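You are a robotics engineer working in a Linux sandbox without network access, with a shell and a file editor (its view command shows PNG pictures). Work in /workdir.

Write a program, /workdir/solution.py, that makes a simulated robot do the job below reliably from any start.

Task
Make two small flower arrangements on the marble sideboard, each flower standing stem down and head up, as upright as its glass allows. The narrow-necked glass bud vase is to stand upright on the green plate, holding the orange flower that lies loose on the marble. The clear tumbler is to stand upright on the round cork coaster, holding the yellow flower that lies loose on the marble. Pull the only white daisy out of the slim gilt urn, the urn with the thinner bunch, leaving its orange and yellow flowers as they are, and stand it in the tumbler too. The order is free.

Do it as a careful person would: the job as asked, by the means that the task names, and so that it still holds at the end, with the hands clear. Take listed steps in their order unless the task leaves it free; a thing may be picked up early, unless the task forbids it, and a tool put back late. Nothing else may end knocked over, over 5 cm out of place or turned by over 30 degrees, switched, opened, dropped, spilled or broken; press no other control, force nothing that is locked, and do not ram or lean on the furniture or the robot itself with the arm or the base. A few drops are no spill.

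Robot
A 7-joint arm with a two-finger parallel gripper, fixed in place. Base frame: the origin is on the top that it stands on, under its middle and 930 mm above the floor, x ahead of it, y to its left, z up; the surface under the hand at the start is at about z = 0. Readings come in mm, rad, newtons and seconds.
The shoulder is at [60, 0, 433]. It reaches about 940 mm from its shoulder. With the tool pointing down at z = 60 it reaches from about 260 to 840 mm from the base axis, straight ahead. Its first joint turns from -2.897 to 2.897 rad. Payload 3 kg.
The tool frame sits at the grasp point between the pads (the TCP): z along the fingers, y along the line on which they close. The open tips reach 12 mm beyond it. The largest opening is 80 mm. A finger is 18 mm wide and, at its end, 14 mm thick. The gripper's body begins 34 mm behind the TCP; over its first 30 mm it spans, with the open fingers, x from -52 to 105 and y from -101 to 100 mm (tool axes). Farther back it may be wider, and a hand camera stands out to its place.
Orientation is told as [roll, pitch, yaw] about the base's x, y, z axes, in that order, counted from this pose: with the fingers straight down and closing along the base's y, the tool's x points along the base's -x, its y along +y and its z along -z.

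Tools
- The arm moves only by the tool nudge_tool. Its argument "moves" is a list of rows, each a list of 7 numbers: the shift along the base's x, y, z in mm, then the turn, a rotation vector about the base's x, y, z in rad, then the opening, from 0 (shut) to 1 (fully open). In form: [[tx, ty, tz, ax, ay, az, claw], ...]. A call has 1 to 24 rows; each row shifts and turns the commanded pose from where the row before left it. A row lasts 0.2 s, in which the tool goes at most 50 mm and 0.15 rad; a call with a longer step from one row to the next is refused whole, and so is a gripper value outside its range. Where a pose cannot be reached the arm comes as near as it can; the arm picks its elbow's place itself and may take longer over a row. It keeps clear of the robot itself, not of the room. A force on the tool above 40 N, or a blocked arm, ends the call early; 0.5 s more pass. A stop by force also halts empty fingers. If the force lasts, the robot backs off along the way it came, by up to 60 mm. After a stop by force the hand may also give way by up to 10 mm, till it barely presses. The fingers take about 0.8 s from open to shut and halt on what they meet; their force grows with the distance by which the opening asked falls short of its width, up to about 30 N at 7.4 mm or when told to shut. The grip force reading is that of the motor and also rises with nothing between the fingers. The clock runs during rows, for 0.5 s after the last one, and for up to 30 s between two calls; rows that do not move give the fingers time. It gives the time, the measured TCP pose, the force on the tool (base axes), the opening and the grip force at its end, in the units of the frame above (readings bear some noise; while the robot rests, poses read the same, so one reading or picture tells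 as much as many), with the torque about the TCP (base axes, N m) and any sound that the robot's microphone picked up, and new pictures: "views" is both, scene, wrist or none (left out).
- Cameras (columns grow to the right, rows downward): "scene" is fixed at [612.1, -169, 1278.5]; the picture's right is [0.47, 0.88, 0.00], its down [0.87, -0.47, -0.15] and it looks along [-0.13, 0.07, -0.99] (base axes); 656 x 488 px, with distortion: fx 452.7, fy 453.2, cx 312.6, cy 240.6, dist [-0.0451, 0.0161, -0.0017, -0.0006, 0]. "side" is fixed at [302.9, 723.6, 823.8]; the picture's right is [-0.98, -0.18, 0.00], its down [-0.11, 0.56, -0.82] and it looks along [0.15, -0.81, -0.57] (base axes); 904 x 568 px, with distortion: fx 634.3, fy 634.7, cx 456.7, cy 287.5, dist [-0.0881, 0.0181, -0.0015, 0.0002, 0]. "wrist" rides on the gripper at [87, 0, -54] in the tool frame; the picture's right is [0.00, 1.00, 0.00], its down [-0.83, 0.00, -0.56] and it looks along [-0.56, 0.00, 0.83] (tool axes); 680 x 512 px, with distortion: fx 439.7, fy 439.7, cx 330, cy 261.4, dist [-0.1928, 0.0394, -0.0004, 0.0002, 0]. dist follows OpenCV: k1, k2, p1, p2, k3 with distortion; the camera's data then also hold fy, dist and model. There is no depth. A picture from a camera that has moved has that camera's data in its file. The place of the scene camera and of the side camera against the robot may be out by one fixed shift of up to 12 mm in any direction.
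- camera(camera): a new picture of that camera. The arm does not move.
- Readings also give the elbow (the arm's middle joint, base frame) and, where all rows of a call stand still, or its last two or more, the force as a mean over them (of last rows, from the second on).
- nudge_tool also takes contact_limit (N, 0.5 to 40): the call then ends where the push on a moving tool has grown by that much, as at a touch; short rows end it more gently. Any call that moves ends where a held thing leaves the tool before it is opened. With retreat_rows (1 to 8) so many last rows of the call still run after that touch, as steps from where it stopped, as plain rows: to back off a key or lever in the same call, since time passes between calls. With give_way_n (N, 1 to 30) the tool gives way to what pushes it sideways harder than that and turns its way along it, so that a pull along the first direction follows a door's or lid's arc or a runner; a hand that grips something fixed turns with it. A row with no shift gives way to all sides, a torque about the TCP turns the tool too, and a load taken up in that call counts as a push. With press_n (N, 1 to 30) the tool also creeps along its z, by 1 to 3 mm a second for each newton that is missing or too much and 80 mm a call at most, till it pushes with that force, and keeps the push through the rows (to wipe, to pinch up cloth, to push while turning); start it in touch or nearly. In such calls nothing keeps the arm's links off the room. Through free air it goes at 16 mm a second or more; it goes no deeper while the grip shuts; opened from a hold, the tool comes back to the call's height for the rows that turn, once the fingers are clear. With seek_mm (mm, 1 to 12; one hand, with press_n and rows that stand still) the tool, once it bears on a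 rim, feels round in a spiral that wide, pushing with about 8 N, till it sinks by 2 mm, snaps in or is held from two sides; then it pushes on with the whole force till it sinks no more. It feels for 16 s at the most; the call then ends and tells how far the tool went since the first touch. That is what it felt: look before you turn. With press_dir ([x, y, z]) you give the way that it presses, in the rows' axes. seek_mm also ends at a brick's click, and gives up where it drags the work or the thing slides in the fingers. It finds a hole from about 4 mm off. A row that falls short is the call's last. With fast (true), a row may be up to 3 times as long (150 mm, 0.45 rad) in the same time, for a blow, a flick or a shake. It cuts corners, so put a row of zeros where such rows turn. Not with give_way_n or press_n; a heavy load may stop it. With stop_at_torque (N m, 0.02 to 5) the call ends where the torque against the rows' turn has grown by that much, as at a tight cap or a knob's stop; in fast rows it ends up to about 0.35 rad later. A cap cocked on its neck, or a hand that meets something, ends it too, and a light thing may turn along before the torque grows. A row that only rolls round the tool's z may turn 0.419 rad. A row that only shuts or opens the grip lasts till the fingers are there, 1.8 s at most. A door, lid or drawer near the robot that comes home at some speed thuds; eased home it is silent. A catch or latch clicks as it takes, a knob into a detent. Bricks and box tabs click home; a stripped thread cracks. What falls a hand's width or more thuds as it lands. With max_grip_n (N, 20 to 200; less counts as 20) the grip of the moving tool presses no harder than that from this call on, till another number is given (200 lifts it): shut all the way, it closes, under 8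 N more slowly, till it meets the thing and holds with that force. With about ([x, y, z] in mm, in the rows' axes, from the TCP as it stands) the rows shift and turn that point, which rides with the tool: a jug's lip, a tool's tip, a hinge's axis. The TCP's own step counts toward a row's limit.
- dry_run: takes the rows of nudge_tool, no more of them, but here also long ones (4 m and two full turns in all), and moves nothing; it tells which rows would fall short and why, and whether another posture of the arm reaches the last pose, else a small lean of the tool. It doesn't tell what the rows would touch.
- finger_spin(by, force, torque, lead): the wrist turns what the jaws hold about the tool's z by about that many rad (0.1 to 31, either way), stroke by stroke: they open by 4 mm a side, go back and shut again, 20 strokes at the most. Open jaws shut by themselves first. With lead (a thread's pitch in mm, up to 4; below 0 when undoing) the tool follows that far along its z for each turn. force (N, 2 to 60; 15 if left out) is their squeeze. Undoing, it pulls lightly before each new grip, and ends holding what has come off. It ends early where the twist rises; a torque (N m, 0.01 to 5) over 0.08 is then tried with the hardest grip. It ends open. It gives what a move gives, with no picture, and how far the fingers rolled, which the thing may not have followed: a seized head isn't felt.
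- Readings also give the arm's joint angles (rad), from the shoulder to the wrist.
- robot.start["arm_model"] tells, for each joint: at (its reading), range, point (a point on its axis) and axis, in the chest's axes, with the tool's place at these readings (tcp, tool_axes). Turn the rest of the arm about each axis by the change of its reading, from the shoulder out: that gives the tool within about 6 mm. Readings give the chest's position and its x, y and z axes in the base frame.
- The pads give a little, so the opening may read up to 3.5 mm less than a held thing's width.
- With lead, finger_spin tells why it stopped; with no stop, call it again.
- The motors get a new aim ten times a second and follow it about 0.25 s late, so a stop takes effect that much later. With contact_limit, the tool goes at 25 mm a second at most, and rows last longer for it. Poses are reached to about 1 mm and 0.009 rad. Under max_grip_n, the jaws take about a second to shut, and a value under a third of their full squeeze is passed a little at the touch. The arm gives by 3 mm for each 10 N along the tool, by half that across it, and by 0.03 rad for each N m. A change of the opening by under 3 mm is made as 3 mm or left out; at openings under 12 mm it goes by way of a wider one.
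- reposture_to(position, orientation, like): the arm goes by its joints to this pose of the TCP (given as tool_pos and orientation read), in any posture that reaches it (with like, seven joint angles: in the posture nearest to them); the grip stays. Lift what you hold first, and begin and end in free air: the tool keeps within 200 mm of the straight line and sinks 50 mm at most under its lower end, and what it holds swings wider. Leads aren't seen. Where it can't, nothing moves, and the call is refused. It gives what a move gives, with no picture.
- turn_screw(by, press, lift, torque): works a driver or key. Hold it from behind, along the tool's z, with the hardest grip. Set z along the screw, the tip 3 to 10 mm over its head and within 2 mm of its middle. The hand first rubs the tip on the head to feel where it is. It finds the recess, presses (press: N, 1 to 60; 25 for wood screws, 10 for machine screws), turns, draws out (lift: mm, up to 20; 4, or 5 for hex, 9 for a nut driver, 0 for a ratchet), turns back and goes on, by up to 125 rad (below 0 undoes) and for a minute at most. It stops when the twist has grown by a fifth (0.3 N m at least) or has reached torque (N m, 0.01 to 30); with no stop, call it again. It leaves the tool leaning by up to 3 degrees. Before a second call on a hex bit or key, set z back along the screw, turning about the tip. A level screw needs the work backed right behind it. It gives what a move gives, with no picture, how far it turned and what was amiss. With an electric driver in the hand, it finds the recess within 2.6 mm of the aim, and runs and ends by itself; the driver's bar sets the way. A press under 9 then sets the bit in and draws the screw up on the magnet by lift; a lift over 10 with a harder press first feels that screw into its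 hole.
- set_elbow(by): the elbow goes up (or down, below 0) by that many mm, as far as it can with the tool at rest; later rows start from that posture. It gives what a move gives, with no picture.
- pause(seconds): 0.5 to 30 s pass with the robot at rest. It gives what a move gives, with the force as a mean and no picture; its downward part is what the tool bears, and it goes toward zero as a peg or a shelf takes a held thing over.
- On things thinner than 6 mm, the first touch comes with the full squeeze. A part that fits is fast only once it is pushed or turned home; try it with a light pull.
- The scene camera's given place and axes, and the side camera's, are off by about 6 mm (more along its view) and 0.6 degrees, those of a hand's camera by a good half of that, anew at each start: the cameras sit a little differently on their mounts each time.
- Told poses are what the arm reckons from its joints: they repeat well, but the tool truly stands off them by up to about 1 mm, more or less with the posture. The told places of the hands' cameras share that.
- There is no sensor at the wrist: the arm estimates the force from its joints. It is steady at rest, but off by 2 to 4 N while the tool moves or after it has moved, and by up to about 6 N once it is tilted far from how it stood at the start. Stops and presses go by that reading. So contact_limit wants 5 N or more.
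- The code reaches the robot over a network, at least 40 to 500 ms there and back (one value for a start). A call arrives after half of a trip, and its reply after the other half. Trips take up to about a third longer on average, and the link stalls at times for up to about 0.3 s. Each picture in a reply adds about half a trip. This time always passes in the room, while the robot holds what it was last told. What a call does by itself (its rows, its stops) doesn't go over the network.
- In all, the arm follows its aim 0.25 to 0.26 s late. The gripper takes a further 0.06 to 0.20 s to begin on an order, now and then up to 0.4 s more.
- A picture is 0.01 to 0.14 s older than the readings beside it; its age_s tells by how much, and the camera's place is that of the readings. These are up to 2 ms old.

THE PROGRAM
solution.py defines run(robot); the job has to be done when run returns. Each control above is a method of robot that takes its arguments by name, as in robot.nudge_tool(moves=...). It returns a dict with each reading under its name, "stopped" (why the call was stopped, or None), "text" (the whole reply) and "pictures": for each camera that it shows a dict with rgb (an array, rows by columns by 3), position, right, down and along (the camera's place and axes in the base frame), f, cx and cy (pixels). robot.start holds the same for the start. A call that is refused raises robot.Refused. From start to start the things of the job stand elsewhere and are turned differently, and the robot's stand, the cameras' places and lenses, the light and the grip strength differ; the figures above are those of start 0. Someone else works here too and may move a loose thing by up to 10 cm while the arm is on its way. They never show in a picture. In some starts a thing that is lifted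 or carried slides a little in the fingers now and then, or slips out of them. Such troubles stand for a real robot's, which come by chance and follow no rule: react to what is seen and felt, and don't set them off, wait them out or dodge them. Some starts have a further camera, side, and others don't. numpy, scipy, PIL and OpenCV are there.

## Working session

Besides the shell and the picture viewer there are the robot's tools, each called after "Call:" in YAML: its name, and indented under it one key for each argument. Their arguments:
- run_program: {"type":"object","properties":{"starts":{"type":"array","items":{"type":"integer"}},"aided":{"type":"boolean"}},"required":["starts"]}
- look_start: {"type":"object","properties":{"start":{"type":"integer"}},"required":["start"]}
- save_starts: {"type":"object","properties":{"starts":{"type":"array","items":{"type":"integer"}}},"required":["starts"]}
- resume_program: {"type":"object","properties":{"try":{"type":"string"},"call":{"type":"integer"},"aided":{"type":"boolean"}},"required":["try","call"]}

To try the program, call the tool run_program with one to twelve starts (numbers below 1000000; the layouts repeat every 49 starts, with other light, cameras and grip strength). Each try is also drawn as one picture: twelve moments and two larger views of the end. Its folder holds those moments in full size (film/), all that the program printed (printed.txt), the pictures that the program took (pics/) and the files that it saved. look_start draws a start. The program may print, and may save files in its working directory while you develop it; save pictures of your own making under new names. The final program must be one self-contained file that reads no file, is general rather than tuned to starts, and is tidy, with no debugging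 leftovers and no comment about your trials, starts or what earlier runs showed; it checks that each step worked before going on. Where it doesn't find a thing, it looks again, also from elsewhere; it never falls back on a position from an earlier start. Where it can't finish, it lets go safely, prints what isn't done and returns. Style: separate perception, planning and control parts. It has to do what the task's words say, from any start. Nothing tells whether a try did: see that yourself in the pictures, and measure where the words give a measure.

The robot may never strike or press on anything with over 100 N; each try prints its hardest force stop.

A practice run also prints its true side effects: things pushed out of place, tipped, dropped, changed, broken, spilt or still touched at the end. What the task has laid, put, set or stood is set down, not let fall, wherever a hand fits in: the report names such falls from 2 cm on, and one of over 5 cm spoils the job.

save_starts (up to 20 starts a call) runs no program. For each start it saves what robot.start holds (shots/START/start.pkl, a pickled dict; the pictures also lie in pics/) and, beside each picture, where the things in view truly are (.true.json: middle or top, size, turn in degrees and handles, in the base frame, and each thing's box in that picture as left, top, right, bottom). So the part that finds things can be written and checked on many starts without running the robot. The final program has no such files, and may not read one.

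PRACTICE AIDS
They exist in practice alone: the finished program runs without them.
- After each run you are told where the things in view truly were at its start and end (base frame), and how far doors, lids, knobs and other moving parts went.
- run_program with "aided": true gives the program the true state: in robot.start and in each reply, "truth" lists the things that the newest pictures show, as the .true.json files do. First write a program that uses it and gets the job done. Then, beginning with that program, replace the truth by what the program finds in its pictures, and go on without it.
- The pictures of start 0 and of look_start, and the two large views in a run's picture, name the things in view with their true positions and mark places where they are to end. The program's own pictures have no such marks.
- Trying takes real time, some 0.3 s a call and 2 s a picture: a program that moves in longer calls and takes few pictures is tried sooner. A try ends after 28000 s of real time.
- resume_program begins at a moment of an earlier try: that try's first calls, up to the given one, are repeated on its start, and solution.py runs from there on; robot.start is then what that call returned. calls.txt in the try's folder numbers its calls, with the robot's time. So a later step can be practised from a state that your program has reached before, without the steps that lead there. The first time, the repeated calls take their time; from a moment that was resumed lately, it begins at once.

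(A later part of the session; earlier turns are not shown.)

```bash
cd /workdir && wc -l src/* && cat src/15_things* src/50_job*
```

```text
    19 src/00_head.py
   114 src/10_geometry.py
   184 src/15_things.py
   203 src/20_camera.py
   158 src/22_rounds.py
   140 src/24_flowers.py
    89 src/26_held.py
   147 src/28_observer.py
   112 src/30_arm.py
   173 src/32_room.py
   227 src/34_search.py
   316 src/36_moves.py
    93 src/40_control.py
   420 src/50_job.py
  2395 total
# =============================================================================
# The things and their sizes
# =============================================================================

@dataclass(frozen=True)
class Round:
    """A round thing, known in pictures by the circle of its upper edge."""
    name: str
    radius: float
    height: float
    floor: float    # height of the face that it carries things on
    rings: tuple    # its outline, as rings: inner, outer, low, high, rounding


@dataclass(frozen=True)
class Urn:
    name: str
    looks: tuple    # where petals are, and are not: inner, outer, height, weight
    rings: tuple


@dataclass(frozen=True)
class Kind:
    """A kind of flower. Lengths run along the stem from its tip."""
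    name: str
    length: float   # to the middle of the head
    knee: float     # to the bend in the stem
    bend: float
    hold: float     # to where the fingers take it

    def points(self, distance):
        """Points of the stem, in the flower's frame."""
        upper = np.maximum(np.asarray(distance, float) - self.knee, 0)
        return np.stack([upper * np.sin(self.bend), 0 * upper, distance - upper * (1 - np.cos(self.bend))], axis=-1)

    def ring(self, distance, radius, count):
        """Points round the upper stem, in the flower's frame."""
        return self.points(distance) + circle_points(np.zeros(3), radius, count) @ turn([0, 1, 0], self.bend).T


VASE = Round('bud vase', 11.0, 149.7, 12.0, ((0, 15, 0, 68, 20), (0, 0, 60, 138, 14)))
TUMBLER = Round('tumbler', 38.8, 91.2, 12.0, ((0, 38, 0, 90, 3),))
PLATE = Round('green plate', 99.2, 19.5, 6.0, ((0, 96, 0, 4, 3), (75, 97, 0, 17, 3)))
COASTER = Round('cork coaster', 50.3, 3.0, 6.0, ((0, 48, 0, 4, 2),))
SWAY = Round('room that a flower may fall into', 0.0, 0.0, 0.0, ((0, 150, 130, 240, 45),))
SUPPORT = {VASE: PLATE, TUMBLER: COASTER}
OFF_CENTRE = {PLATE: 16.0, COASTER: 10.0}   # how far from its middle a glass may stand
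TUMBLER_TAPER, RIM_WIDTH = 0.06, 4.5

SLIM_URN = Urn('slim urn', ((100, 128, 360, 1.0), (72, 92, 235, 0.8), (142, 165, 350, -0.8), (0, 55, 250, -1.0)),
               ((0, 72, 0, 100, 5), (0, 70, 120, 240, 30), (0, 108, 290, 300, 36), (116, 116, 330, 366, 31)))
FULL_URN = Urn('full urn', ((120, 155, 340, 1.0), (0, 45, 5, 0.7), (190, 220, 340, -0.9), (75, 105, 0, -0.4)),
               ((0, 72, 0, 100, 5), (0, 80, 130, 240, 35), (0, 0, 330, 330, 182)))
HOLDER_FLOOR, HOLDER_TOP, BUNCH_TOP = 184.0, 236.0, 397.0
HOLDER_PLAY = 0.016     # the lean of a stem in its hole of the urn's holder

ORANGE = Kind('orange flower', 222.0, 120.0, 0.0, 172.0)
YELLOW = Kind('yellow flower', 222.0, 120.0, 0.0, 172.0)
DAISY = Kind('white daisy', 262.0, 120.0, 0.218, 208.0)
GLASS_FOR = {YELLOW: TUMBLER, DAISY: TUMBLER, ORANGE: VASE}
MOST_LEAN = 0.3         # of a flower that counts as upright
STEM_RADIUS, HEAD_RADIUS = 2.5, 33.0
LEAF_DEPTH = 30.0       # the leaves begin this far below the middle of a head
DISC_RISE, DISC_RADIUS = 4.0, 8.5       # the daisy's yellow disc, above the middle of its head
RESTING_HEAD = 22.5     # the middle of a lying flower's head above the marble
MARBLE_DEPTH, WORK_LENGTH = 692.0, 1000.0
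MIRROR_FRAME = 62.0     # how far the mirror's frame stands out from the wall
SCONCE_AT = (-690.0, 110.0)     # along the wall from the slim urn, and out from the wall
SCONCE_RING = (0, 290, 590, 1100, 20)


@dataclass
class Flower:
    """A flower's frame has its origin at the tip, z up the stem and x the way that the stem bends."""
    kind: Kind
    frame: np.ndarray

    @classmethod
    def pointing(cls, kind, tip, axis, bend_way):
        return cls(kind, make_pose(tool_axes(axis, np.cross(axis, bend_way)), tip))

    @property
    def tip(self):
        return self.frame[:3, 3]

    @property
    def axis(self):
        return self.frame[:3, 2]

    @property
    def upper_axis(self):
        return self.axis * np.cos(self.kind.bend) + self.frame[:3, 0] * np.sin(self.kind.bend)

    @property
    def head(self):
        return self.at(self.kind.length)

    def at(self, distance):
        return to_base(self.frame, self.kind.points(distance))

    def moved(self, pose):
        return Flower(self.kind, pose @ self.frame)

    def in_frame(self, pose):
        return self.moved(np.linalg.inv(pose))

    def outline(self):
        """Convex bodies that cover the head and the stem."""
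        kind = self.kind
        head = [kind.ring(kind.length + rise, radius, 16) for rise, radius in ((10, 20), (2, 36), (-LEAF_DEPTH, 18))]
        stem = [kind.ring(distance, 3 * STEM_RADIUS, 6) for distance in (0, kind.knee, kind.hold)]
        return [to_base(self.frame, np.vstack(rings)) for rings in (head, stem)]


@dataclass
class Marble:
    """The sideboard's top: a strip between the wall and the front edge."""
    outward: np.ndarray
    front: float

    @property
    def back(self):
        return self.front - MARBLE_DEPTH

    @property
    def along(self):
        """The way along the wall that lies ahead of the robot."""
        across = np.cross(UP, self.outward)
        return across * np.sign(across[0])

    def holds(self, points, margin=0.0):
        depth = np.asarray(points) @ self.outward
        return (depth > self.back + margin) & (depth < self.front - margin)


@dataclass
class Layout:
    """Where things are believed to be. A place is the middle of a thing's foot."""
    marble: Marble = None
    urns: dict = field(default_factory=dict)
    places: dict = field(default_factory=dict)
    flowers: dict = field(default_factory=dict)
    held: object = None     # the glass, or the kind of flower, that is in the hand

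    def surface(self, points):
        """The height of the marble, the coaster or the plate under some points."""
        heights = np.zeros(np.shape(points)[:-1])
        for support in SUPPORT.values():
            if support in self.places:
                out = np.linalg.norm((points - self.places[support])[..., :2], axis=-1) / support.radius
                heights = np.where(out < 1, np.interp(out, [0.65, 1], [support.floor, support.height]), heights)
        return heights

    def floor_of(self, holder):
        """The middle and the radius of the floor on which stems stand in a glass or urn."""
        if holder is SLIM_URN:
            return self.urns[holder] + UP * HOLDER_FLOOR, 45.0
        return self.places[holder] + UP * holder.floor, 31.0 if holder is TUMBLER else 24.0

    def holder_of(self, flower):
        """The glass or urn that a flower stands in, if any."""
        if flower.axis[2] > 0.5:
            for glass in SUPPORT:
                if glass in self.places and level_gap(flower.tip, self.places[glass]) < 36 and flower.tip[2] < glass.height:
                    return glass
            if flower.tip[2] > HOLDER_FLOOR - 10 and level_gap(flower.tip, self.urns[SLIM_URN]) < 60:
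                return SLIM_URN
        return None

    def kinds_in(self, glass):
        return [kind for kind, flower in self.flowers.items() if self.holder_of(flower) is glass]

    def knows(self, thing):
        return thing in self.urns or thing in self.places or thing in self.flowers

    def is_done(self, thing):
        """Whether a glass stands on its support, or a flower upright in its glass."""
        if thing in SUPPORT:
            support = SUPPORT[thing]
            return (self.knows(thing) and self.knows(support)
                    and level_gap(self.places[thing], self.places[support]) < OFF_CENTRE[support])
        return thing in self.kinds_in(GLASS_FOR[thing]) and angle_between(self.flowers[thing].axis, UP) < MOST_LEAN


# =============================================================================
# The job: going places and looking
# =============================================================================

# Tilts of the line of sight, each with its cost.
FROM_ABOVE = ((0.0, 0.0), (0.3, 0.2), (0.6, 1.0))
STEEPLY = ((0.3, 0.0), (0.55, 0.3), (0.8, 1.0))
ASLANT = ((0.8, 0.0), (0.6, 0.5), (1.0, 0.5))
SPARE_LOOKS = 2


def required(plan, what):
    if plan is None:
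        raise Setback(f'no way was found to {what}')
    return plan


class Looker:
    """Takes the arm along free ways, and to where its camera sees what has to be measured."""

    def __init__(self, robot):
        self.arm, self.observer = Arm(robot), Observer()
        self.layout = self.observer.layout
        self.load = NO_LOAD     # balls that cover what is in the hand
        self.flower = None      # a flower in the hand, in the tool frame
        self.inspected = set()  # the glasses that were seen closely since the hand last took or left anything
        self.rough_marble = find_marble([self.view('scene')]) or Marble(heading(np.pi / 2), 0.0)

    @property
    def marble(self):
        return self.layout.marble or self.rough_marble

    @property
    def hand(self):
        return Hand(max(self.arm.asked_opening, 5.0), self.load)

    @property
    def knows_room(self):
        return len(self.layout.urns) == 2

    @property
    def room(self):
        return room_of(self.layout) if self.knows_room else blind_room(self.marble)

    def begin(self, manoeuvre, what):
        """Takes the arm to the posture in which a manoeuvre begins."""
        goal = required(manoeuvre, what).joints
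        over = self.layout.marble if self.layout.held else None
        self.arm.travel(required(find_way(self.arm.joints, goal, self.room, self.hand, over), what))
        return manoeuvre

    def view(self, camera='wrist'):
        view = View(self.arm.picture(camera), self.observer.mount if camera == 'wrist' else None)
        in_hand = self.flower.moved(self.arm.pose).outline() if self.flower else []
        return view.without(robot_outline(self.arm.joints, self.arm.opening) + in_hand)

    def look(self, target, distance, tilts, ignore=(), unlike=()):
        raised = SIGHT_PAST_BLOOM if self.layout.held else SIGHT_PAST_FINGERS
        options = look_options(self.layout, target, distance, self.hand, tilts, ignore, unlike, raised)
        self.begin(cheapest(options, self.arm.joints), 'a place to look from')
        return self.view()

    def go_to_lookout(self, aside):
        pose = lookout_pose(bearing(self.marble.along) + aside)
        self.begin(cheapest([Manoeuvre([Leg(pose, self.room, self.hand)])], self.arm.joints), 'a lookout')

    def surveys(self):
        """Sets of pictures of the whole marble: from the lookouts, then from nearer and from other sides."""
        if not self.knows_room:
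            pose = self.arm.pose
            self.arm.move([make_pose(pose[:3, :3], heading(bearing(pose[:3, 3])) * 330 + UP * 680)], 40.0)
        views = []
        for lookouts in ((-0.7, 0.0), (0.45, -0.35)):
            if not views or not self.knows_room:
                for aside in lookouts:
                    self.go_to_lookout(aside)
                    views += [self.view()] if views else [self.view(), self.view('scene')]
                yield views
        for tilts in (STEEPLY, ASLANT) if self.knows_room else ():
            marble = self.marble
            for ahead in (250.0, 500.0, 750.0):
                target, views = marble.along * ahead + marble.outward * (marble.front - 0.45 * MARBLE_DEPTH), []
                for _ in range(2):
                    views.append(self.look(target + UP * 60, 480.0, tilts, unlike=views))
                yield views

    def search(self, _):
        """Looks for all that is missing."""
        for views in self.surveys():
            self.observer.survey(views)
            if not self.observer.missing:
                return
        raise Setback('not found: ' + ', '.join(thing.name for thing in self.observer.missing))

    def locate(self, thing, looks, rise=0.0, distance=250.0, tilts=STEEPLY):
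        """Measures a round thing in so many close looks, with more from elsewhere if it doesn't show or has moved."""
        layout, views, good = self.layout, [], []
        while len(good) < looks:
            if len(views) >= looks + SPARE_LOOKS:
                self.observer.forget(thing, *layout.kinds_in(thing))
                raise Setback(f'the {thing.name} is not where it was')
            place, contents = layout.places[thing], layout.kinds_in(thing)
            views.append(self.look(place + UP * (thing.height + rise), distance, tilts, [thing, SWAY, *contents], views))
            if self.observer.spot(thing, views[-1], SHIFTED):
                shift = at_height(layout.places[thing] - place, 0)
                good = (good if norm(shift) < CLOSE_BY else []) + views[-1:]
                layout.flowers.update({kind: layout.flowers[kind].moved(shifted(np.eye(4), shift)) for kind in contents})
        return good

    def study(self, kind, holder, views, looks):
        """Measures a flower in at least so many pictures, with more from elsewhere; gives none if it doesn't show."""
        views = list(views)
        while len(views) < looks or not self.observer.measure_flower(kind, views, holder):
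            if len(views) >= looks + SPARE_LOOKS:
                self.observer.forget(kind, *[SLIM_URN] * (holder is SLIM_URN))
                return []
            flower = self.layout.flowers[kind]
            if holder is SLIM_URN:
                views.append(self.look(flower.head, 230.0, ASLANT if views else STEEPLY, [kind, holder], views))
            elif holder:
                views.append(self.look(flower.at(150), 330.0, ASLANT, [kind, holder, SWAY], views))
            else:
                views.append(self.look(flower.at(125), 330.0, FROM_ABOVE, [kind], views))
        return views

    def inspect(self, glass):
        """Measures a glass, its support and the flowers in it from two sides."""
        layout = self.layout
        kinds = [kind for kind in (DAISY, YELLOW, ORANGE) if kind in layout.kinds_in(glass)]
        views = self.locate(glass, 2, 150.0 - glass.height, 380.0, ASLANT) if kinds else self.locate(glass, 2)
        support = SUPPORT[glass]
        if layout.is_done(glass) and not any([self.observer.spot(support, view) for view in views]):
            self.locate(support, 1)
        try:
            lost = [kind.name for kind in kinds if not self.study(kind, glass, views, 2)]
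        finally:
            self.observer.forget(*[SWAY] * (glass is TUMBLER))
        if lost:
            raise Setback(f'not seen in the {glass.name}: ' + ', '.join(lost))
        self.inspected.add(glass)


# =============================================================================
# The job: taking and leaving things
# =============================================================================

LEAST_HEAD_MATCH = 0.07
TOUCH_RANGE = 7.0       # how much higher or lower than planned a thing may come to rest


class Handler(Looker):
    """Picks up and sets down glasses and flowers, and checks each stage."""

    def __init__(self, robot):
        super().__init__(robot)
        self.way_out = []       # poses that lead the hand out of where it is
        self.foot = self.origin = self.riders = None    # of a held glass: its foot in the tool frame, its last place, its flowers
        self.tracker = None

    @property
    def dips(self):
        """Whether the tip of a held flower is in its glass."""
        return self.layout.holder_of(self.flower.moved(self.arm.pose)) is GLASS_FOR[self.flower.kind]

    def take(self, thing, load):
        self.arm.set_opening(0.0)
        self.inspected.clear()
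        if not self.arm.grips:
            raise Setback(f'the fingers missed the {thing.name}')
        self.layout.held, self.load = thing, load
        self.observer.forget(*self.layout.kinds_in(thing), thing)

    def let_go(self, opening):
        self.arm.set_opening(opening)
        self.layout.held, self.load, self.flower = None, NO_LOAD, None

    def back_out(self):
        """After a setback: opens the hand if nothing is in it, and leaves the way it came."""
        if self.arm.asked_opening == 0 and not (self.layout.held and self.arm.grips):
            self.let_go(APPROACH_OPENING.get(self.layout.held, STEM_OPENING))
        self.arm.glide(self.way_out, 8.0, BUMP_FORCE)
        self.way_out = []

    def pick_glass(self, glass):
        arm, layout, support = self.arm, self.layout, SUPPORT[glass]
        arm.set_opening(APPROACH_OPENING[glass])
        self.locate(support, 1, tilts=FROM_ABOVE, distance=330.0)
        if layout.kinds_in(glass):
            self.inspect(glass)
        else:
            self.locate(glass, 2 if glass is VASE else 1)
        if layout.is_done(glass):
            return
        planned = layout.places[glass]
        plan = plan_glass_pick(layout, glass, layout.places[support] + UP * support.floor, arm.joints)
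        poses = self.begin(plan, f'take the {glass.name}').poses
        self.way_out = poses[:1]
        for pose in poses[1:3]:
            if not self.observer.spot(glass, self.view(), SHIFTED) or level_gap(layout.places[glass], planned) > 12:
                raise Setback(f'the {glass.name} has moved')
            self.way_out.insert(0, arm.pose)
            arm.move([shifted(pose, layout.places[glass] - planned)], 6.0, BUMP_FORCE)
        self.origin, self.foot = layout.places[glass], to_local(arm.pose, layout.places[glass])
        self.riders = [layout.flowers[kind].in_frame(arm.pose) for kind in layout.kinds_in(glass)]
        self.take(glass, glass_load(layout, glass, arm.pose))
        self.way_out = []
        arm.move([shifted(arm.pose, UP * 20)], 8.0)

    def carry_glass(self, glass, goal):
        arm = self.arm
        carries = glass_carries(self.layout, glass, self.load, arm.pose, to_base(arm.pose, self.foot), goal)
        arm.move(required(cheapest(carries, arm.joints, stay=True), f'carry the {glass.name}').poses[1:-3], 20.0)
        if not arm.grips:
            raise Setback(f'the {glass.name} has slipped')

    def lower_glass(self, glass):
        """Sets the held glass down where it is, and leaves it."""
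        arm, layout = self.arm, self.layout
        foot = to_base(arm.pose, self.foot)
        place = at_height(foot, layout.surface(foot))
        if not arm.touch(shifted(arm.pose, place - foot - UP * 2 * TOUCH_RANGE)):
            raise Setback(f'the {glass.name} met nothing to stand on')
        self.let_go(APPROACH_OPENING[glass])
        layout.places[glass] = place
        layout.flowers.update({rider.kind: rider.moved(arm.pose) for rider in self.riders})
        far, near = glass_approach(glass, arm.pose)
        self.way_out = [far]
        arm.move([near, far], 10.0)
        self.way_out = []
        self.observer.spot(glass, self.view())

    def place_glass(self, glass):
        support = SUPPORT[glass]
        self.carry_glass(glass, self.layout.places[support] + UP * support.floor)
        view = self.view()
        if not self.observer.lies_still(support, view):
            if not self.observer.spot(support, view, SHIFTED):
                self.observer.forget(support)
            if not self.layout.knows(support) or level_gap(self.layout.places[support], to_base(self.arm.pose, self.foot)) > 6:
                raise Setback(f'the {support.name} has moved')
        self.lower_glass(glass)

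    def put_glass_back(self, glass):
        self.carry_glass(glass, self.origin)
        self.lower_glass(glass)

    def pick_flower(self, kind):
        self.grip_flower(kind, plan_flower_pick)

    def right_flower(self, kind):
        self.grip_flower(kind, plan_righting)

    def grip_flower(self, kind, planner):
        arm, layout = self.arm, self.layout
        arm.set_opening(STEM_OPENING)
        holder = layout.holder_of(layout.flowers[kind])
        views = self.study(kind, holder, [], 1 if holder is None and kind is not DAISY else 2)
        if not views:
            raise Setback(f'the {kind.name} is not where it was')
        if layout.is_done(kind):
            return
        planned = layout.flowers[kind]
        poses = self.begin(planner(layout, planned, arm.joints), f'take the {kind.name}').poses
        views.append(self.view())
        if not self.observer.shows_flower(planned, views[-1]) or not self.observer.measure_flower(kind, views, holder):
            raise Setback(f'the {kind.name} has moved')
        flower = layout.flowers[kind]
        poses = realigned(poses, planned, flower)
        self.way_out = poses[:1]
        arm.move(poses[:2], 5.0, BUMP_FORCE)
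        self.take(kind, flower_load(flower.in_frame(arm.pose)))
        view = self.view()
        self.flower = pinched(flower.in_frame(arm.pose))
        self.tracker = HeadTracker(view, arm.pose, self.flower)
        self.way_out = poses[2:]
        arm.move(poses[2:3], 6.0)
        self.way_out = poses[3:]
        arm.move(poses[3:], 15.0)
        self.way_out = []

    def follow_flower(self):
        """Measures anew how the held flower sits between the fingers."""
        flower, match = self.tracker.follow(self.view())
        if match < LEAST_HEAD_MATCH or not self.arm.grips:
            raise Setback(f'the {self.layout.held.name} has slipped')
        self.flower, self.load = flower, flower_load(flower)

    def steer(self, stance, stage, rise=0.0):
        """Takes the held flower to a stage of its insertion, and again if it slid on the way."""
        for _ in range(4):
            goal = shifted(insertion(self.layout, self.flower, stance).poses[stage], UP * rise)
            distance, angle = pose_gap(self.arm.pose, goal)
            if distance < 2.0 and angle < 0.015:
                return
            self.arm.move([goal], 5.0, BUMP_FORCE)
            self.follow_flower()

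    def insert_flower(self, kind):
        arm, layout, glass = self.arm, self.layout, GLASS_FOR[kind]
        self.follow_flower()
        if self.dips:
            stance = required(plan_insertion(layout, self.flower, arm.joints, arm.pose), f'stand the {kind.name} up').note
        else:
            self.locate(glass, 1, distance=340.0 if layout.kinds_in(glass) else 290.0)
            self.follow_flower()
            stance = self.begin(plan_insertion(layout, self.flower, arm.joints), f'the {glass.name}').note
            self.follow_flower()
            self.steer(stance, 0)
        self.way_out = [arm.pose]
        self.steer(stance, 1)
        self.way_out.insert(0, arm.pose)
        self.steer(stance, 2, 4.0)
        if not arm.touch(shifted(arm.pose, -UP * (4.0 + TOUCH_RANGE + 3.0)), 1.0):
            raise Setback(f'the {kind.name} did not meet the floor of the {glass.name}')
        self.follow_flower()
        self.leave_flower(kind)

    def leave_flower(self, kind):
        """Lets go of a flower in its glass, and takes the hand away."""
        arm, layout = self.arm, self.layout
        layout.flowers[kind] = self.flower.moved(arm.pose)
        self.let_go(STEM_OPENING)
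        self.way_out = [drawn_off(arm.pose)]
        arm.move(self.way_out, 8.0)
        self.way_out = []
        retreat = cheapest(retreats(room_of(layout, [kind]), arm.pose), arm.joints, stay=True)
        if GLASS_FOR[kind] is TUMBLER:
            layout.places[SWAY] = layout.places[TUMBLER]
        if retreat:
            arm.set_opening(HEAD_OPENING)
            arm.move(retreat.poses[1:], 15.0)

    def lay_flower_down(self, kind):
        arm = self.arm
        poses = self.begin(cheapest(lay_downs(self.layout, self.flower), arm.joints), f'lay the {kind.name} down').poses
        self.way_out = poses[2:]
        arm.touch(shifted(poses[1], -UP * 3))
        self.layout.flowers[kind] = self.flower.moved(arm.pose)
        self.let_go(STEM_OPENING)
        self.back_out()

    def lower_flower(self, kind):
        """The last resort: lets go of a flower once it has met whatever is below it."""
        above = self.arm.pose
        self.arm.touch(make_pose(above[:3, :3], at_height(above[:3, 3], RESTING_HEAD)))
        self.let_go(STEM_OPENING)
        self.arm.glide([above], 10.0, BUMP_FORCE)


# =============================================================================
# The job: choosing the next step
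# =============================================================================

MOST_STEPS = 60


class Job(Handler):
    """Does whatever the layout still lacks, step by step, till all is seen to be in place."""

    def __init__(self, robot):
        super().__init__(robot)
        self.tries, self.tries_with_grip = Counter(), Counter()

    def wanted_steps(self):
        """The steps that would help now, the most pressing first: a method, its thing, and how often it may be tried."""
        layout, held, missing = self.layout, self.layout.held, self.observer.missing
        if held in SUPPORT:
            steps = [(self.place_glass, held, 3)] * layout.knows(SUPPORT[held])
            return steps + [(self.put_glass_back, held, 1), (self.lower_glass, held, 2)]
        if held:
            if self.dips:
                return [(self.insert_flower, held, 2), (self.leave_flower, held, 1)]
            step = (self.insert_flower, held, 3) if layout.knows(GLASS_FOR[held]) else (self.search, frozenset(missing), 1)
            return [step, (self.lay_flower_down, held, 2), (self.lower_flower, held, 1)]
        steps = [(self.inspect, TUMBLER, 2)] * (layout.knows(SWAY) and layout.knows(TUMBLER))
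        steps += [(self.search, frozenset(missing), 2)] * bool(missing)
        if not self.knows_room:
            return steps
        for glass, support in SUPPORT.items():
            if layout.knows(glass) and layout.knows(support) and not layout.is_done(glass):
                steps.append((self.pick_glass, glass, 5))
        for kind, glass in GLASS_FOR.items():
            if layout.knows(kind) and layout.knows(glass) and not layout.is_done(kind):
                step = (self.right_flower, kind, 3) if kind in layout.kinds_in(glass) else (self.pick_flower, kind, 5)
                steps.append(step if glass in self.inspected else (self.inspect, glass, 2))
        return steps + [(self.inspect, glass, 2) for glass in SUPPORT if layout.knows(glass) and glass not in self.inspected]

    def next_step(self):
        tries = self.tries + self.tries_with_grip
        return next(((method, thing) for method, thing, most in self.wanted_steps() if tries[method, thing] < most), None)

    def attempt(self, method, thing):
        """Runs a step. Looks that succeed aren't counted, and each new grip has its own tries."""
        tries = self.tries_with_grip if self.layout.held else self.tries
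        tries[method, thing] += 1
        try:
            method(thing)
            if method in (self.inspect, self.search):
                del tries[method, thing]
        except Setback as setback:
            print(f'Setback: {setback}.')
            self.back_out()
        if not self.layout.held:
            self.tries_with_grip.clear()

    def run(self):
        for count in range(2 * MOST_STEPS):
            step = self.next_step()
            if step is None or (count >= MOST_STEPS and not self.layout.held):
                break
            self.attempt(*step)
        self.let_go(FULL_OPENING)
        self.attempt(self.go_to_lookout, 0.0)
        undone = [f'the {thing.name} does not stand upright {"on" if thing in SUPPORT else "in"} the {goal.name}'
                  for thing, goal in {**SUPPORT, **GLASS_FOR}.items() if not self.layout.is_done(thing)]
        print('Not done: ' + '; '.join(undone) + '.' if undone else 'Both arrangements are made.')


def run(robot):
    Job(robot).run()
```

```bash
cd /workdir && cat src/36_moves* src/40_control*
```

```text
# =============================================================================
# Planning: where to look from
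# =============================================================================

CAMERA_AT, CAMERA_ALONG = np.array([86.7, 0.0, -53.7]), unit([-0.562, 0.0, 0.827])
AROUND = np.radians(np.arange(0, 360, 15))
SIGHT_PAST_FINGERS, SIGHT_PAST_BLOOM = 0.12, 0.39    # how far above the picture's middle to aim


def camera_pose(eye, along, right, raised=SIGHT_PAST_FINGERS):
    """The tool pose that puts the wrist camera at a point, sighting along a direction."""
    sideways = np.array([0.0, 1.0, 0.0])
    axes = tool_axes(along, right) @ tool_axes(turn(sideways, raised) @ CAMERA_ALONG, sideways).T
    return make_pose(axes, eye - axes @ CAMERA_AT)


def lookout_pose(azimuth):
    """A pose high and close to the robot's own axis, from which it sees as far as it can reach."""
    return camera_pose(heading(azimuth) * 280 + UP * 800, leaning(azimuth, 0.42), heading(azimuth), 0.15)


def look_options(layout, target, distance, hand, tilts, ignore=(), unlike=(), raised=SIGHT_PAST_FINGERS):
    """Poses from which the wrist camera sees a target with bare marble behind it.

    Sights like those of some earlier views are avoided; things to ignore may be in the way of the sight.
    """
    room, sight_room = room_of(layout), room_of(layout, [*ignore, PLATE, COASTER])
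    options = []
    for tilt, tilt_cost in tilts:
        for azimuth in AROUND[::2] if tilt else AROUND[:1]:
            along = leaning(azimuth, tilt)
            eye, ground = target - along * distance, target + along * target[2] / np.cos(tilt)
            if eye @ layout.marble.along < 60:
                continue
            line = np.linspace(eye, ground, 30)
            gap = min(sight_room.distance(line).min(), stand_distance(line).min() + 20)
            cost = tilt_cost + 3 * np.clip(1 - gap / 60, 0, 2) ** 2 + 3 * (not layout.marble.holds(ground, 30))
            cost += sum(8 * max(1 - angle_between(along, target - view.eye) / 0.7, 0) for view in unlike)
            for roll in AROUND[::3]:
                right = turn(along, roll) @ heading(azimuth + np.pi / 2)
                pose = camera_pose(eye, along, right, raised)
                same_roll = sum(0.5 * (1 + right @ view.pose[:3, 0]) for view in unlike[-2:])
                options.append(Manoeuvre([Leg(pose, room, hand)], cost + same_roll + 0.3 * (1 + pose[2, 2])))
    return options


# =============================================================================
# Planning: moving a glass
# =============================================================================

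APPROACH_OPENING = {VASE: 64.0, TUMBLER: 36.0}
SPINS = np.radians([0, 25, -25, 50, -50, 80, -80, 110, -110, 145, -145])


def glass_grips(glass, foot):
    """Tool poses, with costs, that hold the vase by its neck or the tumbler by its wall.

    The hand tilts so that its camera keeps looking down on the rim.
    """
    for azimuth in AROUND:
        for tilt in np.radians([0, 15, 25, 35, 45, 55] + [68, 80] * (glass is VASE)):
            axes = tool_axes(leaning(azimuth, tilt), heading(azimuth - np.pi / 2))
            cost = 1.2 * (tilt - 0.2) ** 2
            if glass is VASE:
                yield make_pose(axes, foot + UP * (glass.height - 20) - axes[:, 2] * PAD_MIDDLE), cost
                continue
            for outward in (axes[:, 1], -axes[:, 1]):
                on_wall = turn(np.cross(UP, outward), TUMBLER_TAPER) @ axes
                wall = foot + outward * (glass.radius - 1.6) + UP * (glass.height - 11)
                yield make_pose(on_wall, wall - on_wall[:, 2] * PAD_MIDDLE), cost


def glass_approach(glass, grip):
    """The two poses by which the open hand comes to a grip, and leaves it."""
    if glass is VASE:
        return shifted(grip, -grip[:3, 2] * 50 + UP * 20), shifted(grip, -grip[:3, 2] * 25)
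    return shifted(grip, -grip[:3, 2] * 30 + UP * 40), shifted(grip, UP * 30)


def glass_picks(layout, glass, goal):
    """Legs: before the glass, just before it, at it, lifted."""
    foot, room = layout.places[glass], room_of(layout, [glass])
    whole_room, free_room = room_of(layout), room_of(layout, [glass, *layout.kinds_in(glass)])
    open_hand = Hand(APPROACH_OPENING[glass])
    options = []
    for grip, cost in glass_grips(glass, foot):
        far, near = glass_approach(glass, grip)
        full_hand = Hand(20.0, glass_load(layout, glass, grip), near_top=True)
        at_goal = min(0.15 * spin ** 2 + stretch_cost(greatest_bend(carried(grip, foot, goal, spin))) for spin in SPINS)
        legs = [Leg(far, whole_room, open_hand), Leg(near, room, open_hand), Leg(grip, room, open_hand),
                Leg(shifted(grip, UP * 20), free_room, full_hand)]
        options.append(Manoeuvre(legs, cost + at_goal / 2))
    return options


def carried(pose, foot, place, spin):
    """The tool's pose once the foot of the glass that it holds is at a place, spun about the upright."""
    return shifted(turned_about(pose, about_z(spin), foot), place - foot)


def glass_carries(layout, glass, load, pose, foot, goal):
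    """Ways to carry a held glass upright to a goal, no higher than need be.

    The last four legs: over the goal, set down, and two by which the open hand leaves.
    """
    carrying, setting, leaving = Hand(20.0, load, near_top=True), Hand(20.0), Hand(APPROACH_OPENING[glass])
    aloft = [glass, *layout.kinds_in(glass)]
    room, low_room = room_of(layout, aloft), room_of(layout, [*aloft, PLATE, COASTER])
    across = unit(np.cross(goal - foot, UP))
    options = []
    for spin in SPINS:
        down = carried(pose, foot, goal, spin)
        far, near = glass_approach(glass, down)
        ending = [Leg(down, room, setting), Leg(near, room, leaving), Leg(far, room, leaving)]
        if not np.isfinite(least_cost(Manoeuvre(ending))):
            continue
        for height in (40.0, 80.0, 125.0, 185.0):
            for detour in (0, 70, -70, 140, -140):
                start, end = at_height(foot, height), at_height(goal, height)
                middle = (start + end) / 2 + across * detour
                route = [start, (start + middle) / 2, middle, (middle + end) / 2, end]
                legs = [Leg(carried(pose, foot, place, spin * k / 4), low_room, carrying) for k, place in enumerate(route)]
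                cost = 0.15 * spin ** 2 + (height - 40) / 25 + abs(detour) / 150 + 5 * (not layout.marble.holds(middle, 60))
                options.append(Manoeuvre([Leg(pose, low_room, setting)] + legs + ending, cost))
    return options


def plan_glass_pick(layout, glass, goal, now):
    """The pick from which a glass can best be carried to a goal."""
    def carry(pick):
        grip, lifted = pick.poses[2:]
        foot = layout.places[glass] + lifted[:3, 3] - grip[:3, 3]
        carries = glass_carries(layout, glass, glass_load(layout, glass, grip), lifted, foot, goal)
        return cheapest(carries, pick.last_joints, stay=True)
    return best_with_sequel(ranked(glass_picks(layout, glass, goal), now, 16), carry)


# =============================================================================
# Planning: moving a flower
# =============================================================================

STEM_OPENING, HEAD_OPENING = 32.0, 64.0
OPEN_TIPS = np.array([(x, side * (STEM_OPENING / 2 + 14), 12.0) for x in (-9, 9) for side in (-1, 1)])
DAISY_HOLD_IN_URN = 218.0

# How far from the tumbler's axis a stem stands at the floor and at the rim. A flower stays up only if it is
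# let go resting on the rim, with its tip near the same wall, and the daisy only with its bend turned inward.
TUMBLER_STANCE = {YELLOW: (31.5, 36.8), DAISY: (22.5, 36.3)}
MOST_RIGHTING_COST = 14.0
SPLAY = 0.1     # extra lean on the way down, which keeps two heads apart


@dataclass
class Stance:
    """A flower as it is to stand, and the way from its glass's axis to the wall that it rests on."""
    flower: Flower
    out: np.ndarray
    cost: float = 0.0


def stem_grip(flower, distance, axes):
    return make_pose(axes, flower.at(distance) - axes[:, 2] * PAD_MIDDLE)


def stem_picks(layout, flower):
    """Picks of a flower that lies, or leans in a glass, with the camera on the side of its head.

    Legs: before the stem, at it, and two by which the flower comes free of the marble or of the glass's floor.
    """
    glass, stem = layout.holder_of(flower), flower.upper_axis
    room, hand = room_of(layout, [flower.kind]), Hand(STEM_OPENING, near_top=glass is None)
    square = tool_axes(-np.cross(stem, np.cross(UP, stem)), np.cross(stem, UP))
    rolls = np.radians([0, 12, -12, 24, -24]) if glass is None else wrap(AROUND)
    options = []
    for pitch in np.radians([0, 10, -10, 20]):
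        for roll in rolls:
            for nearer in (0.0, 10.0):
                axes = turn(stem, roll) @ turn(square[:, 1], -pitch) @ square
                grip = stem_grip(flower, flower.kind.hold - nearer, axes)
                tips = to_base(grip, OPEN_TIPS)
                raised = max((layout.surface(tips) + 2.0 - tips[:, 2]).max(), 0.0)
                if raised > 5.0:
                    continue
                grip = shifted(grip, -axes[:, 2] * raised)
                full = Hand(5.0, flower_load(flower.in_frame(grip), flower.kind.knee * bool(glass)), near_top=True)
                lift = flower.axis * 25 + UP * 8 if glass else UP * 70
                legs = [Leg(shifted(grip, -axes[:, 2] * 70), room, hand), Leg(grip, room, hand),
                        Leg(shifted(grip, lift / 2), room, hand), Leg(shifted(grip, lift), room, full)]
                cost = 12 * pitch ** 2 + (8 if glass is None else 1) * roll ** 2 + nearer / 10 + raised / 3
                options.append(Manoeuvre(legs, cost))
    return options


def urn_picks(layout, daisy):
    """Picks of the daisy's stem from over the middle of the bunch, with the camera on top.

    Legs: before the stem, at it, drawn out of the holder, above the bunch.
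    """
    room, hand = room_of(layout, [DAISY]), Hand(STEM_OPENING)
    options = []
    for aside in np.radians([0, 8, -8, 16, -16, 25, -25]):
        azimuth = bearing(daisy.frame[:3, 0]) + aside
        for pitch in np.radians([30, 34, 38, 42]):
            along = leaning(azimuth, np.pi / 2 - pitch)
            grip = stem_grip(daisy, DAISY_HOLD_IN_URN, tool_axes(along, np.cross(along, daisy.upper_axis)))
            lifts = [HOLDER_TOP - HOLDER_FLOOR + 15, BUNCH_TOP - HOLDER_FLOOR + 25]
            poses = [shifted(grip, -heading(azimuth) * 35 + UP * 14), grip] + [shifted(grip, UP * lift) for lift in lifts]
            options.append(Manoeuvre([Leg(pose, room, hand) for pose in poses], 3 * aside ** 2 + 6 * (pitch - np.radians(30))))
    return options


def plan_flower_pick(layout, flower, now):
    picks = urn_picks if layout.holder_of(flower) is SLIM_URN else stem_picks
    return cheapest(picks(layout, flower), now)


def realigned(poses, old, new):
    """Poses that were planned round one estimate of a flower, moved to another."""
    hold = old.at(old.kind.hold)
    motion = shifted(turned_about(np.eye(4), turn_between(old.upper_axis, new.upper_axis), hold), new.at(new.kind.hold) - hold)
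    return [motion @ pose for pose in poses]


def pinched(held):
    """A flower in the tool frame, once the closing pads have turned and pushed its stem into their plane."""
    stem = held.upper_axis
    between = held.head + stem * ((UP * PAD_MIDDLE - held.head) @ stem)
    motion = turned_about(np.eye(4), turn_between(stem, stem * [1, 0, 1]), between)
    return held.moved(shifted(motion, -between * [0, 1, 0]))


def stances(layout, held):
    """The ways in which a held flower may stand in its glass; the first one leans away from the hand."""
    kind, glass = held.kind, GLASS_FOR[held.kind]
    floor = layout.places[glass] + UP * glass.floor
    if glass is VASE:
        return [Stance(Flower.pointing(kind, floor, UP, heading(azimuth)), np.zeros(3)) for azimuth in AROUND]
    others = [f for f in layout.flowers.values() if f.kind is not kind and layout.holder_of(f) is glass]
    at_floor, at_rim = TUMBLER_STANCE[kind]
    fingers = 0.0 if kind.bend else bearing(held.frame[2, :2])
    found = []
    for azimuth in AROUND:
        out = heading(azimuth)
        axis = unit(out * (at_rim - at_floor) + UP * (glass.height - glass.floor - 1))
        crowding = sum(1.5 * (np.pi - angle_between(out, at_height(f.at(f.kind.knee) - floor, 0))) ** 2 for f in others)
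        for spin in [np.pi] if kind.bend else AROUND[::3]:
            flower = Flower.pointing(kind, floor + out * at_floor, axis, heading(azimuth + spin - fingers))
            found.append(Stance(flower, out, crowding + np.sin(spin) ** 2 + (0 if others else 1.2 * (1 - np.cos(spin)))))
    return found


def insertion(layout, held, stance, rooms=None, start=None):
    """Legs: the tip above the glass (or a start within it), low in it, at its place, and the open hand drawn off."""
    kind, glass, flower, out = held.kind, GLASS_FOR[held.kind], stance.flower, stance.out
    room, open_room = rooms or insertion_rooms(layout, kind)
    down = flower.frame @ np.linalg.inv(held.frame)
    rim = flower.at(glass.height - glass.floor)
    low = shifted(turned_about(down, turn(np.cross(UP, out), SPLAY), rim), UP * 14 - out * 8)
    above = shifted(low, UP * (glass.height - glass.floor + 10)) if start is None else start
    full, upper = Hand(5.0, flower_load(held), True), Hand(5.0, flower_load(held, kind.hold))
    legs = [Leg(above, open_room, full), Leg(low, open_room, full), Leg(down, room, upper),
            Leg(drawn_off(down), room, Hand(STEM_OPENING))]
    return Manoeuvre(legs, stance.cost, stance)


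def insertion_rooms(layout, kind):
    return room_of(layout, [kind]), room_of(layout, [kind, GLASS_FOR[kind], PLATE, COASTER])


def drawn_off(pose):
    return shifted(pose, -unit(at_height(pose[:3, 2], 0)) * 55)


def retreats(room, pose):
    """Ways to draw back on the level, out from under a flower that might sink after the hand, and then to rise."""
    hand, options = Hand(HEAD_OPENING), []
    for aside in (0.0, 0.35, -0.35, 0.7, -0.7):
        for length in (150.0, 110.0, 70.0, 20.0):
            away = shifted(pose, heading(bearing(-pose[:3, 2]) + aside) * length)
            legs = [Leg(pose, room, Hand(STEM_OPENING)), Leg(away, room, hand), Leg(shifted(away, UP * 130), room, hand)]
            options.append(Manoeuvre(legs, 2 * aside ** 2 + (150 - length) / 50))
    return options


def plan_insertion(layout, held, now, start=None):
    """The best way to stand a held flower in its glass and to get away; with a start, from there."""
    rooms = insertion_rooms(layout, held.kind)
    options = [insertion(layout, held, stance, rooms, start) for stance in stances(layout, held)]
    return best_with_sequel(ranked(options, now, 5, stay=start is not None),
                            lambda option: cheapest(retreats(rooms[0], option.poses[-1]), option.last_joints, stay=True), 0.3)


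def plan_righting(layout, flower, now):
    """The pick from which a flower that leans in the tumbler can best be stood up, unless that is too tight."""
    def stand(pick):
        return plan_insertion(layout, flower.in_frame(pick.poses[1]), pick.last_joints, pick.poses[-1])
    plan = best_with_sequel(ranked(stem_picks(layout, flower), now, 24), stand)
    return plan if plan and plan.cost < MOST_RIGHTING_COST else None


def lay_downs(layout, held):
    """Ways to lay a held flower on the bare marble. Legs: above its place, at it, the open hand risen."""
    room, full = room_of(layout), Hand(5.0, flower_load(held), near_top=True)
    in_tool, span = tool_axes(held.head - held.tip, np.array([0, 1.0, 0])), norm(held.head - held.tip)
    options = []
    for tip in Chart.over(layout.marble, 90.0).points.reshape(-1, 3) + UP * STEM_RADIUS:
        for azimuth in AROUND[::3]:
            chord = heading(azimuth) * span + UP * (RESTING_HEAD - STEM_RADIUS)
            if layout.marble.holds([tip, tip + chord], 90).all():
                axes = tool_axes(chord, heading(azimuth - np.pi / 2)) @ in_tool.T
                down = make_pose(axes, tip - axes @ held.tip)
                above = shifted(down, UP * 70)
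                options.append(Manoeuvre([Leg(above, room, full), Leg(down, room, full), Leg(above, room, Hand(STEM_OPENING))]))
    return options


# =============================================================================
# Control: the robot's calls
# =============================================================================

TOUCH_FORCE, BUMP_FORCE = 6.0, 9.0
EMPTY_OPENING = 0.5


class Setback(Exception):
    """A step did not go as planned."""


class Arm:
    """Moves the tool and keeps the newest readings."""

    def __init__(self, robot):
        self.robot = robot
        self.reading = robot.start
        self.asked_opening = FULL_OPENING

    @property
    def pose(self):
        axes = Rotation.from_euler('xyz', self.reading['orientation']).as_matrix() @ TOOL_DOWN
        return make_pose(axes, self.reading['tool_pos'])

    @property
    def joints(self):
        return np.array(self.reading['joint angles'], float)

    @property
    def opening(self):
        return float(self.reading['opening'])

    @property
    def grips(self):
        return self.asked_opening == 0 and self.opening > EMPTY_OPENING

    def send(self, steps, views='none', **limits):
        """Runs steps (shift and turn) as rows, and tells why they stopped early, if they did."""
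        rows = [[float(v) for v in step] + [self.asked_opening / FULL_OPENING] for step in steps]
        for first in range(0, len(rows), 24):
            self.reading = self.robot.nudge_tool(moves=rows[first:first + 24], views=views, **limits)
            if self.reading['stopped']:
                return self.reading['stopped']
        return None

    def glide(self, poses, step=25.0, contact=None):
        """Moves straight from pose to pose; with contact, a push of so many newtons ends the move."""
        steps, before = [], self.pose
        for goal in poses:
            for pose in poses_between(before, goal, step, min(step / 250, 0.14)):
                steps.append([*(pose[:3, 3] - before[:3, 3]), *rotvec(pose[:3, :3] @ before[:3, :3].T)])
                before = pose
        return self.send(steps, **({} if contact is None else {'contact_limit': contact}))

    def move(self, poses, step=25.0, contact=None):
        """Like glide, where nothing should end the move early."""
        stop = self.glide(poses, step, contact)
        if stop:
            raise Setback(f'a move ended early ({stop})')

    def touch(self, pose, step=2.5):
        """Moves towards a pose, and tells whether something was met on the way."""
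        return bool(self.glide([pose], step, TOUCH_FORCE))

    def set_opening(self, opening):
        if opening != self.asked_opening:
            self.asked_opening = opening
            self.send(np.zeros((3, 6)))

    def hop(self, joints):
        pose = tool_pose(joints)
        angles = Rotation.from_matrix(pose[:3, :3] @ TOOL_DOWN).as_euler('xyz')
        try:
            self.reading = self.robot.reposture_to(position=pose[:3, 3].tolist(), orientation=angles.tolist(),
                                                   like=joints.tolist())
        except self.robot.Refused:
            return self.glide([tool_pose(q) for q in np.linspace(self.joints, joints, 7)[1:]], 40.0)
        return self.reading['stopped']

    def travel(self, way):
        """Follows a way by the joints; if something stops the arm, it goes back to where it last was free."""
        for joints in short_hops(way):
            before = self.joints
            if stop := self.hop(joints):
                self.hop(before)
                raise Setback(f'a move ended early ({stop})')

    def picture(self, camera):
        self.send(np.zeros((1, 6)), views=camera)
        return self.reading['pictures'][camera]
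```

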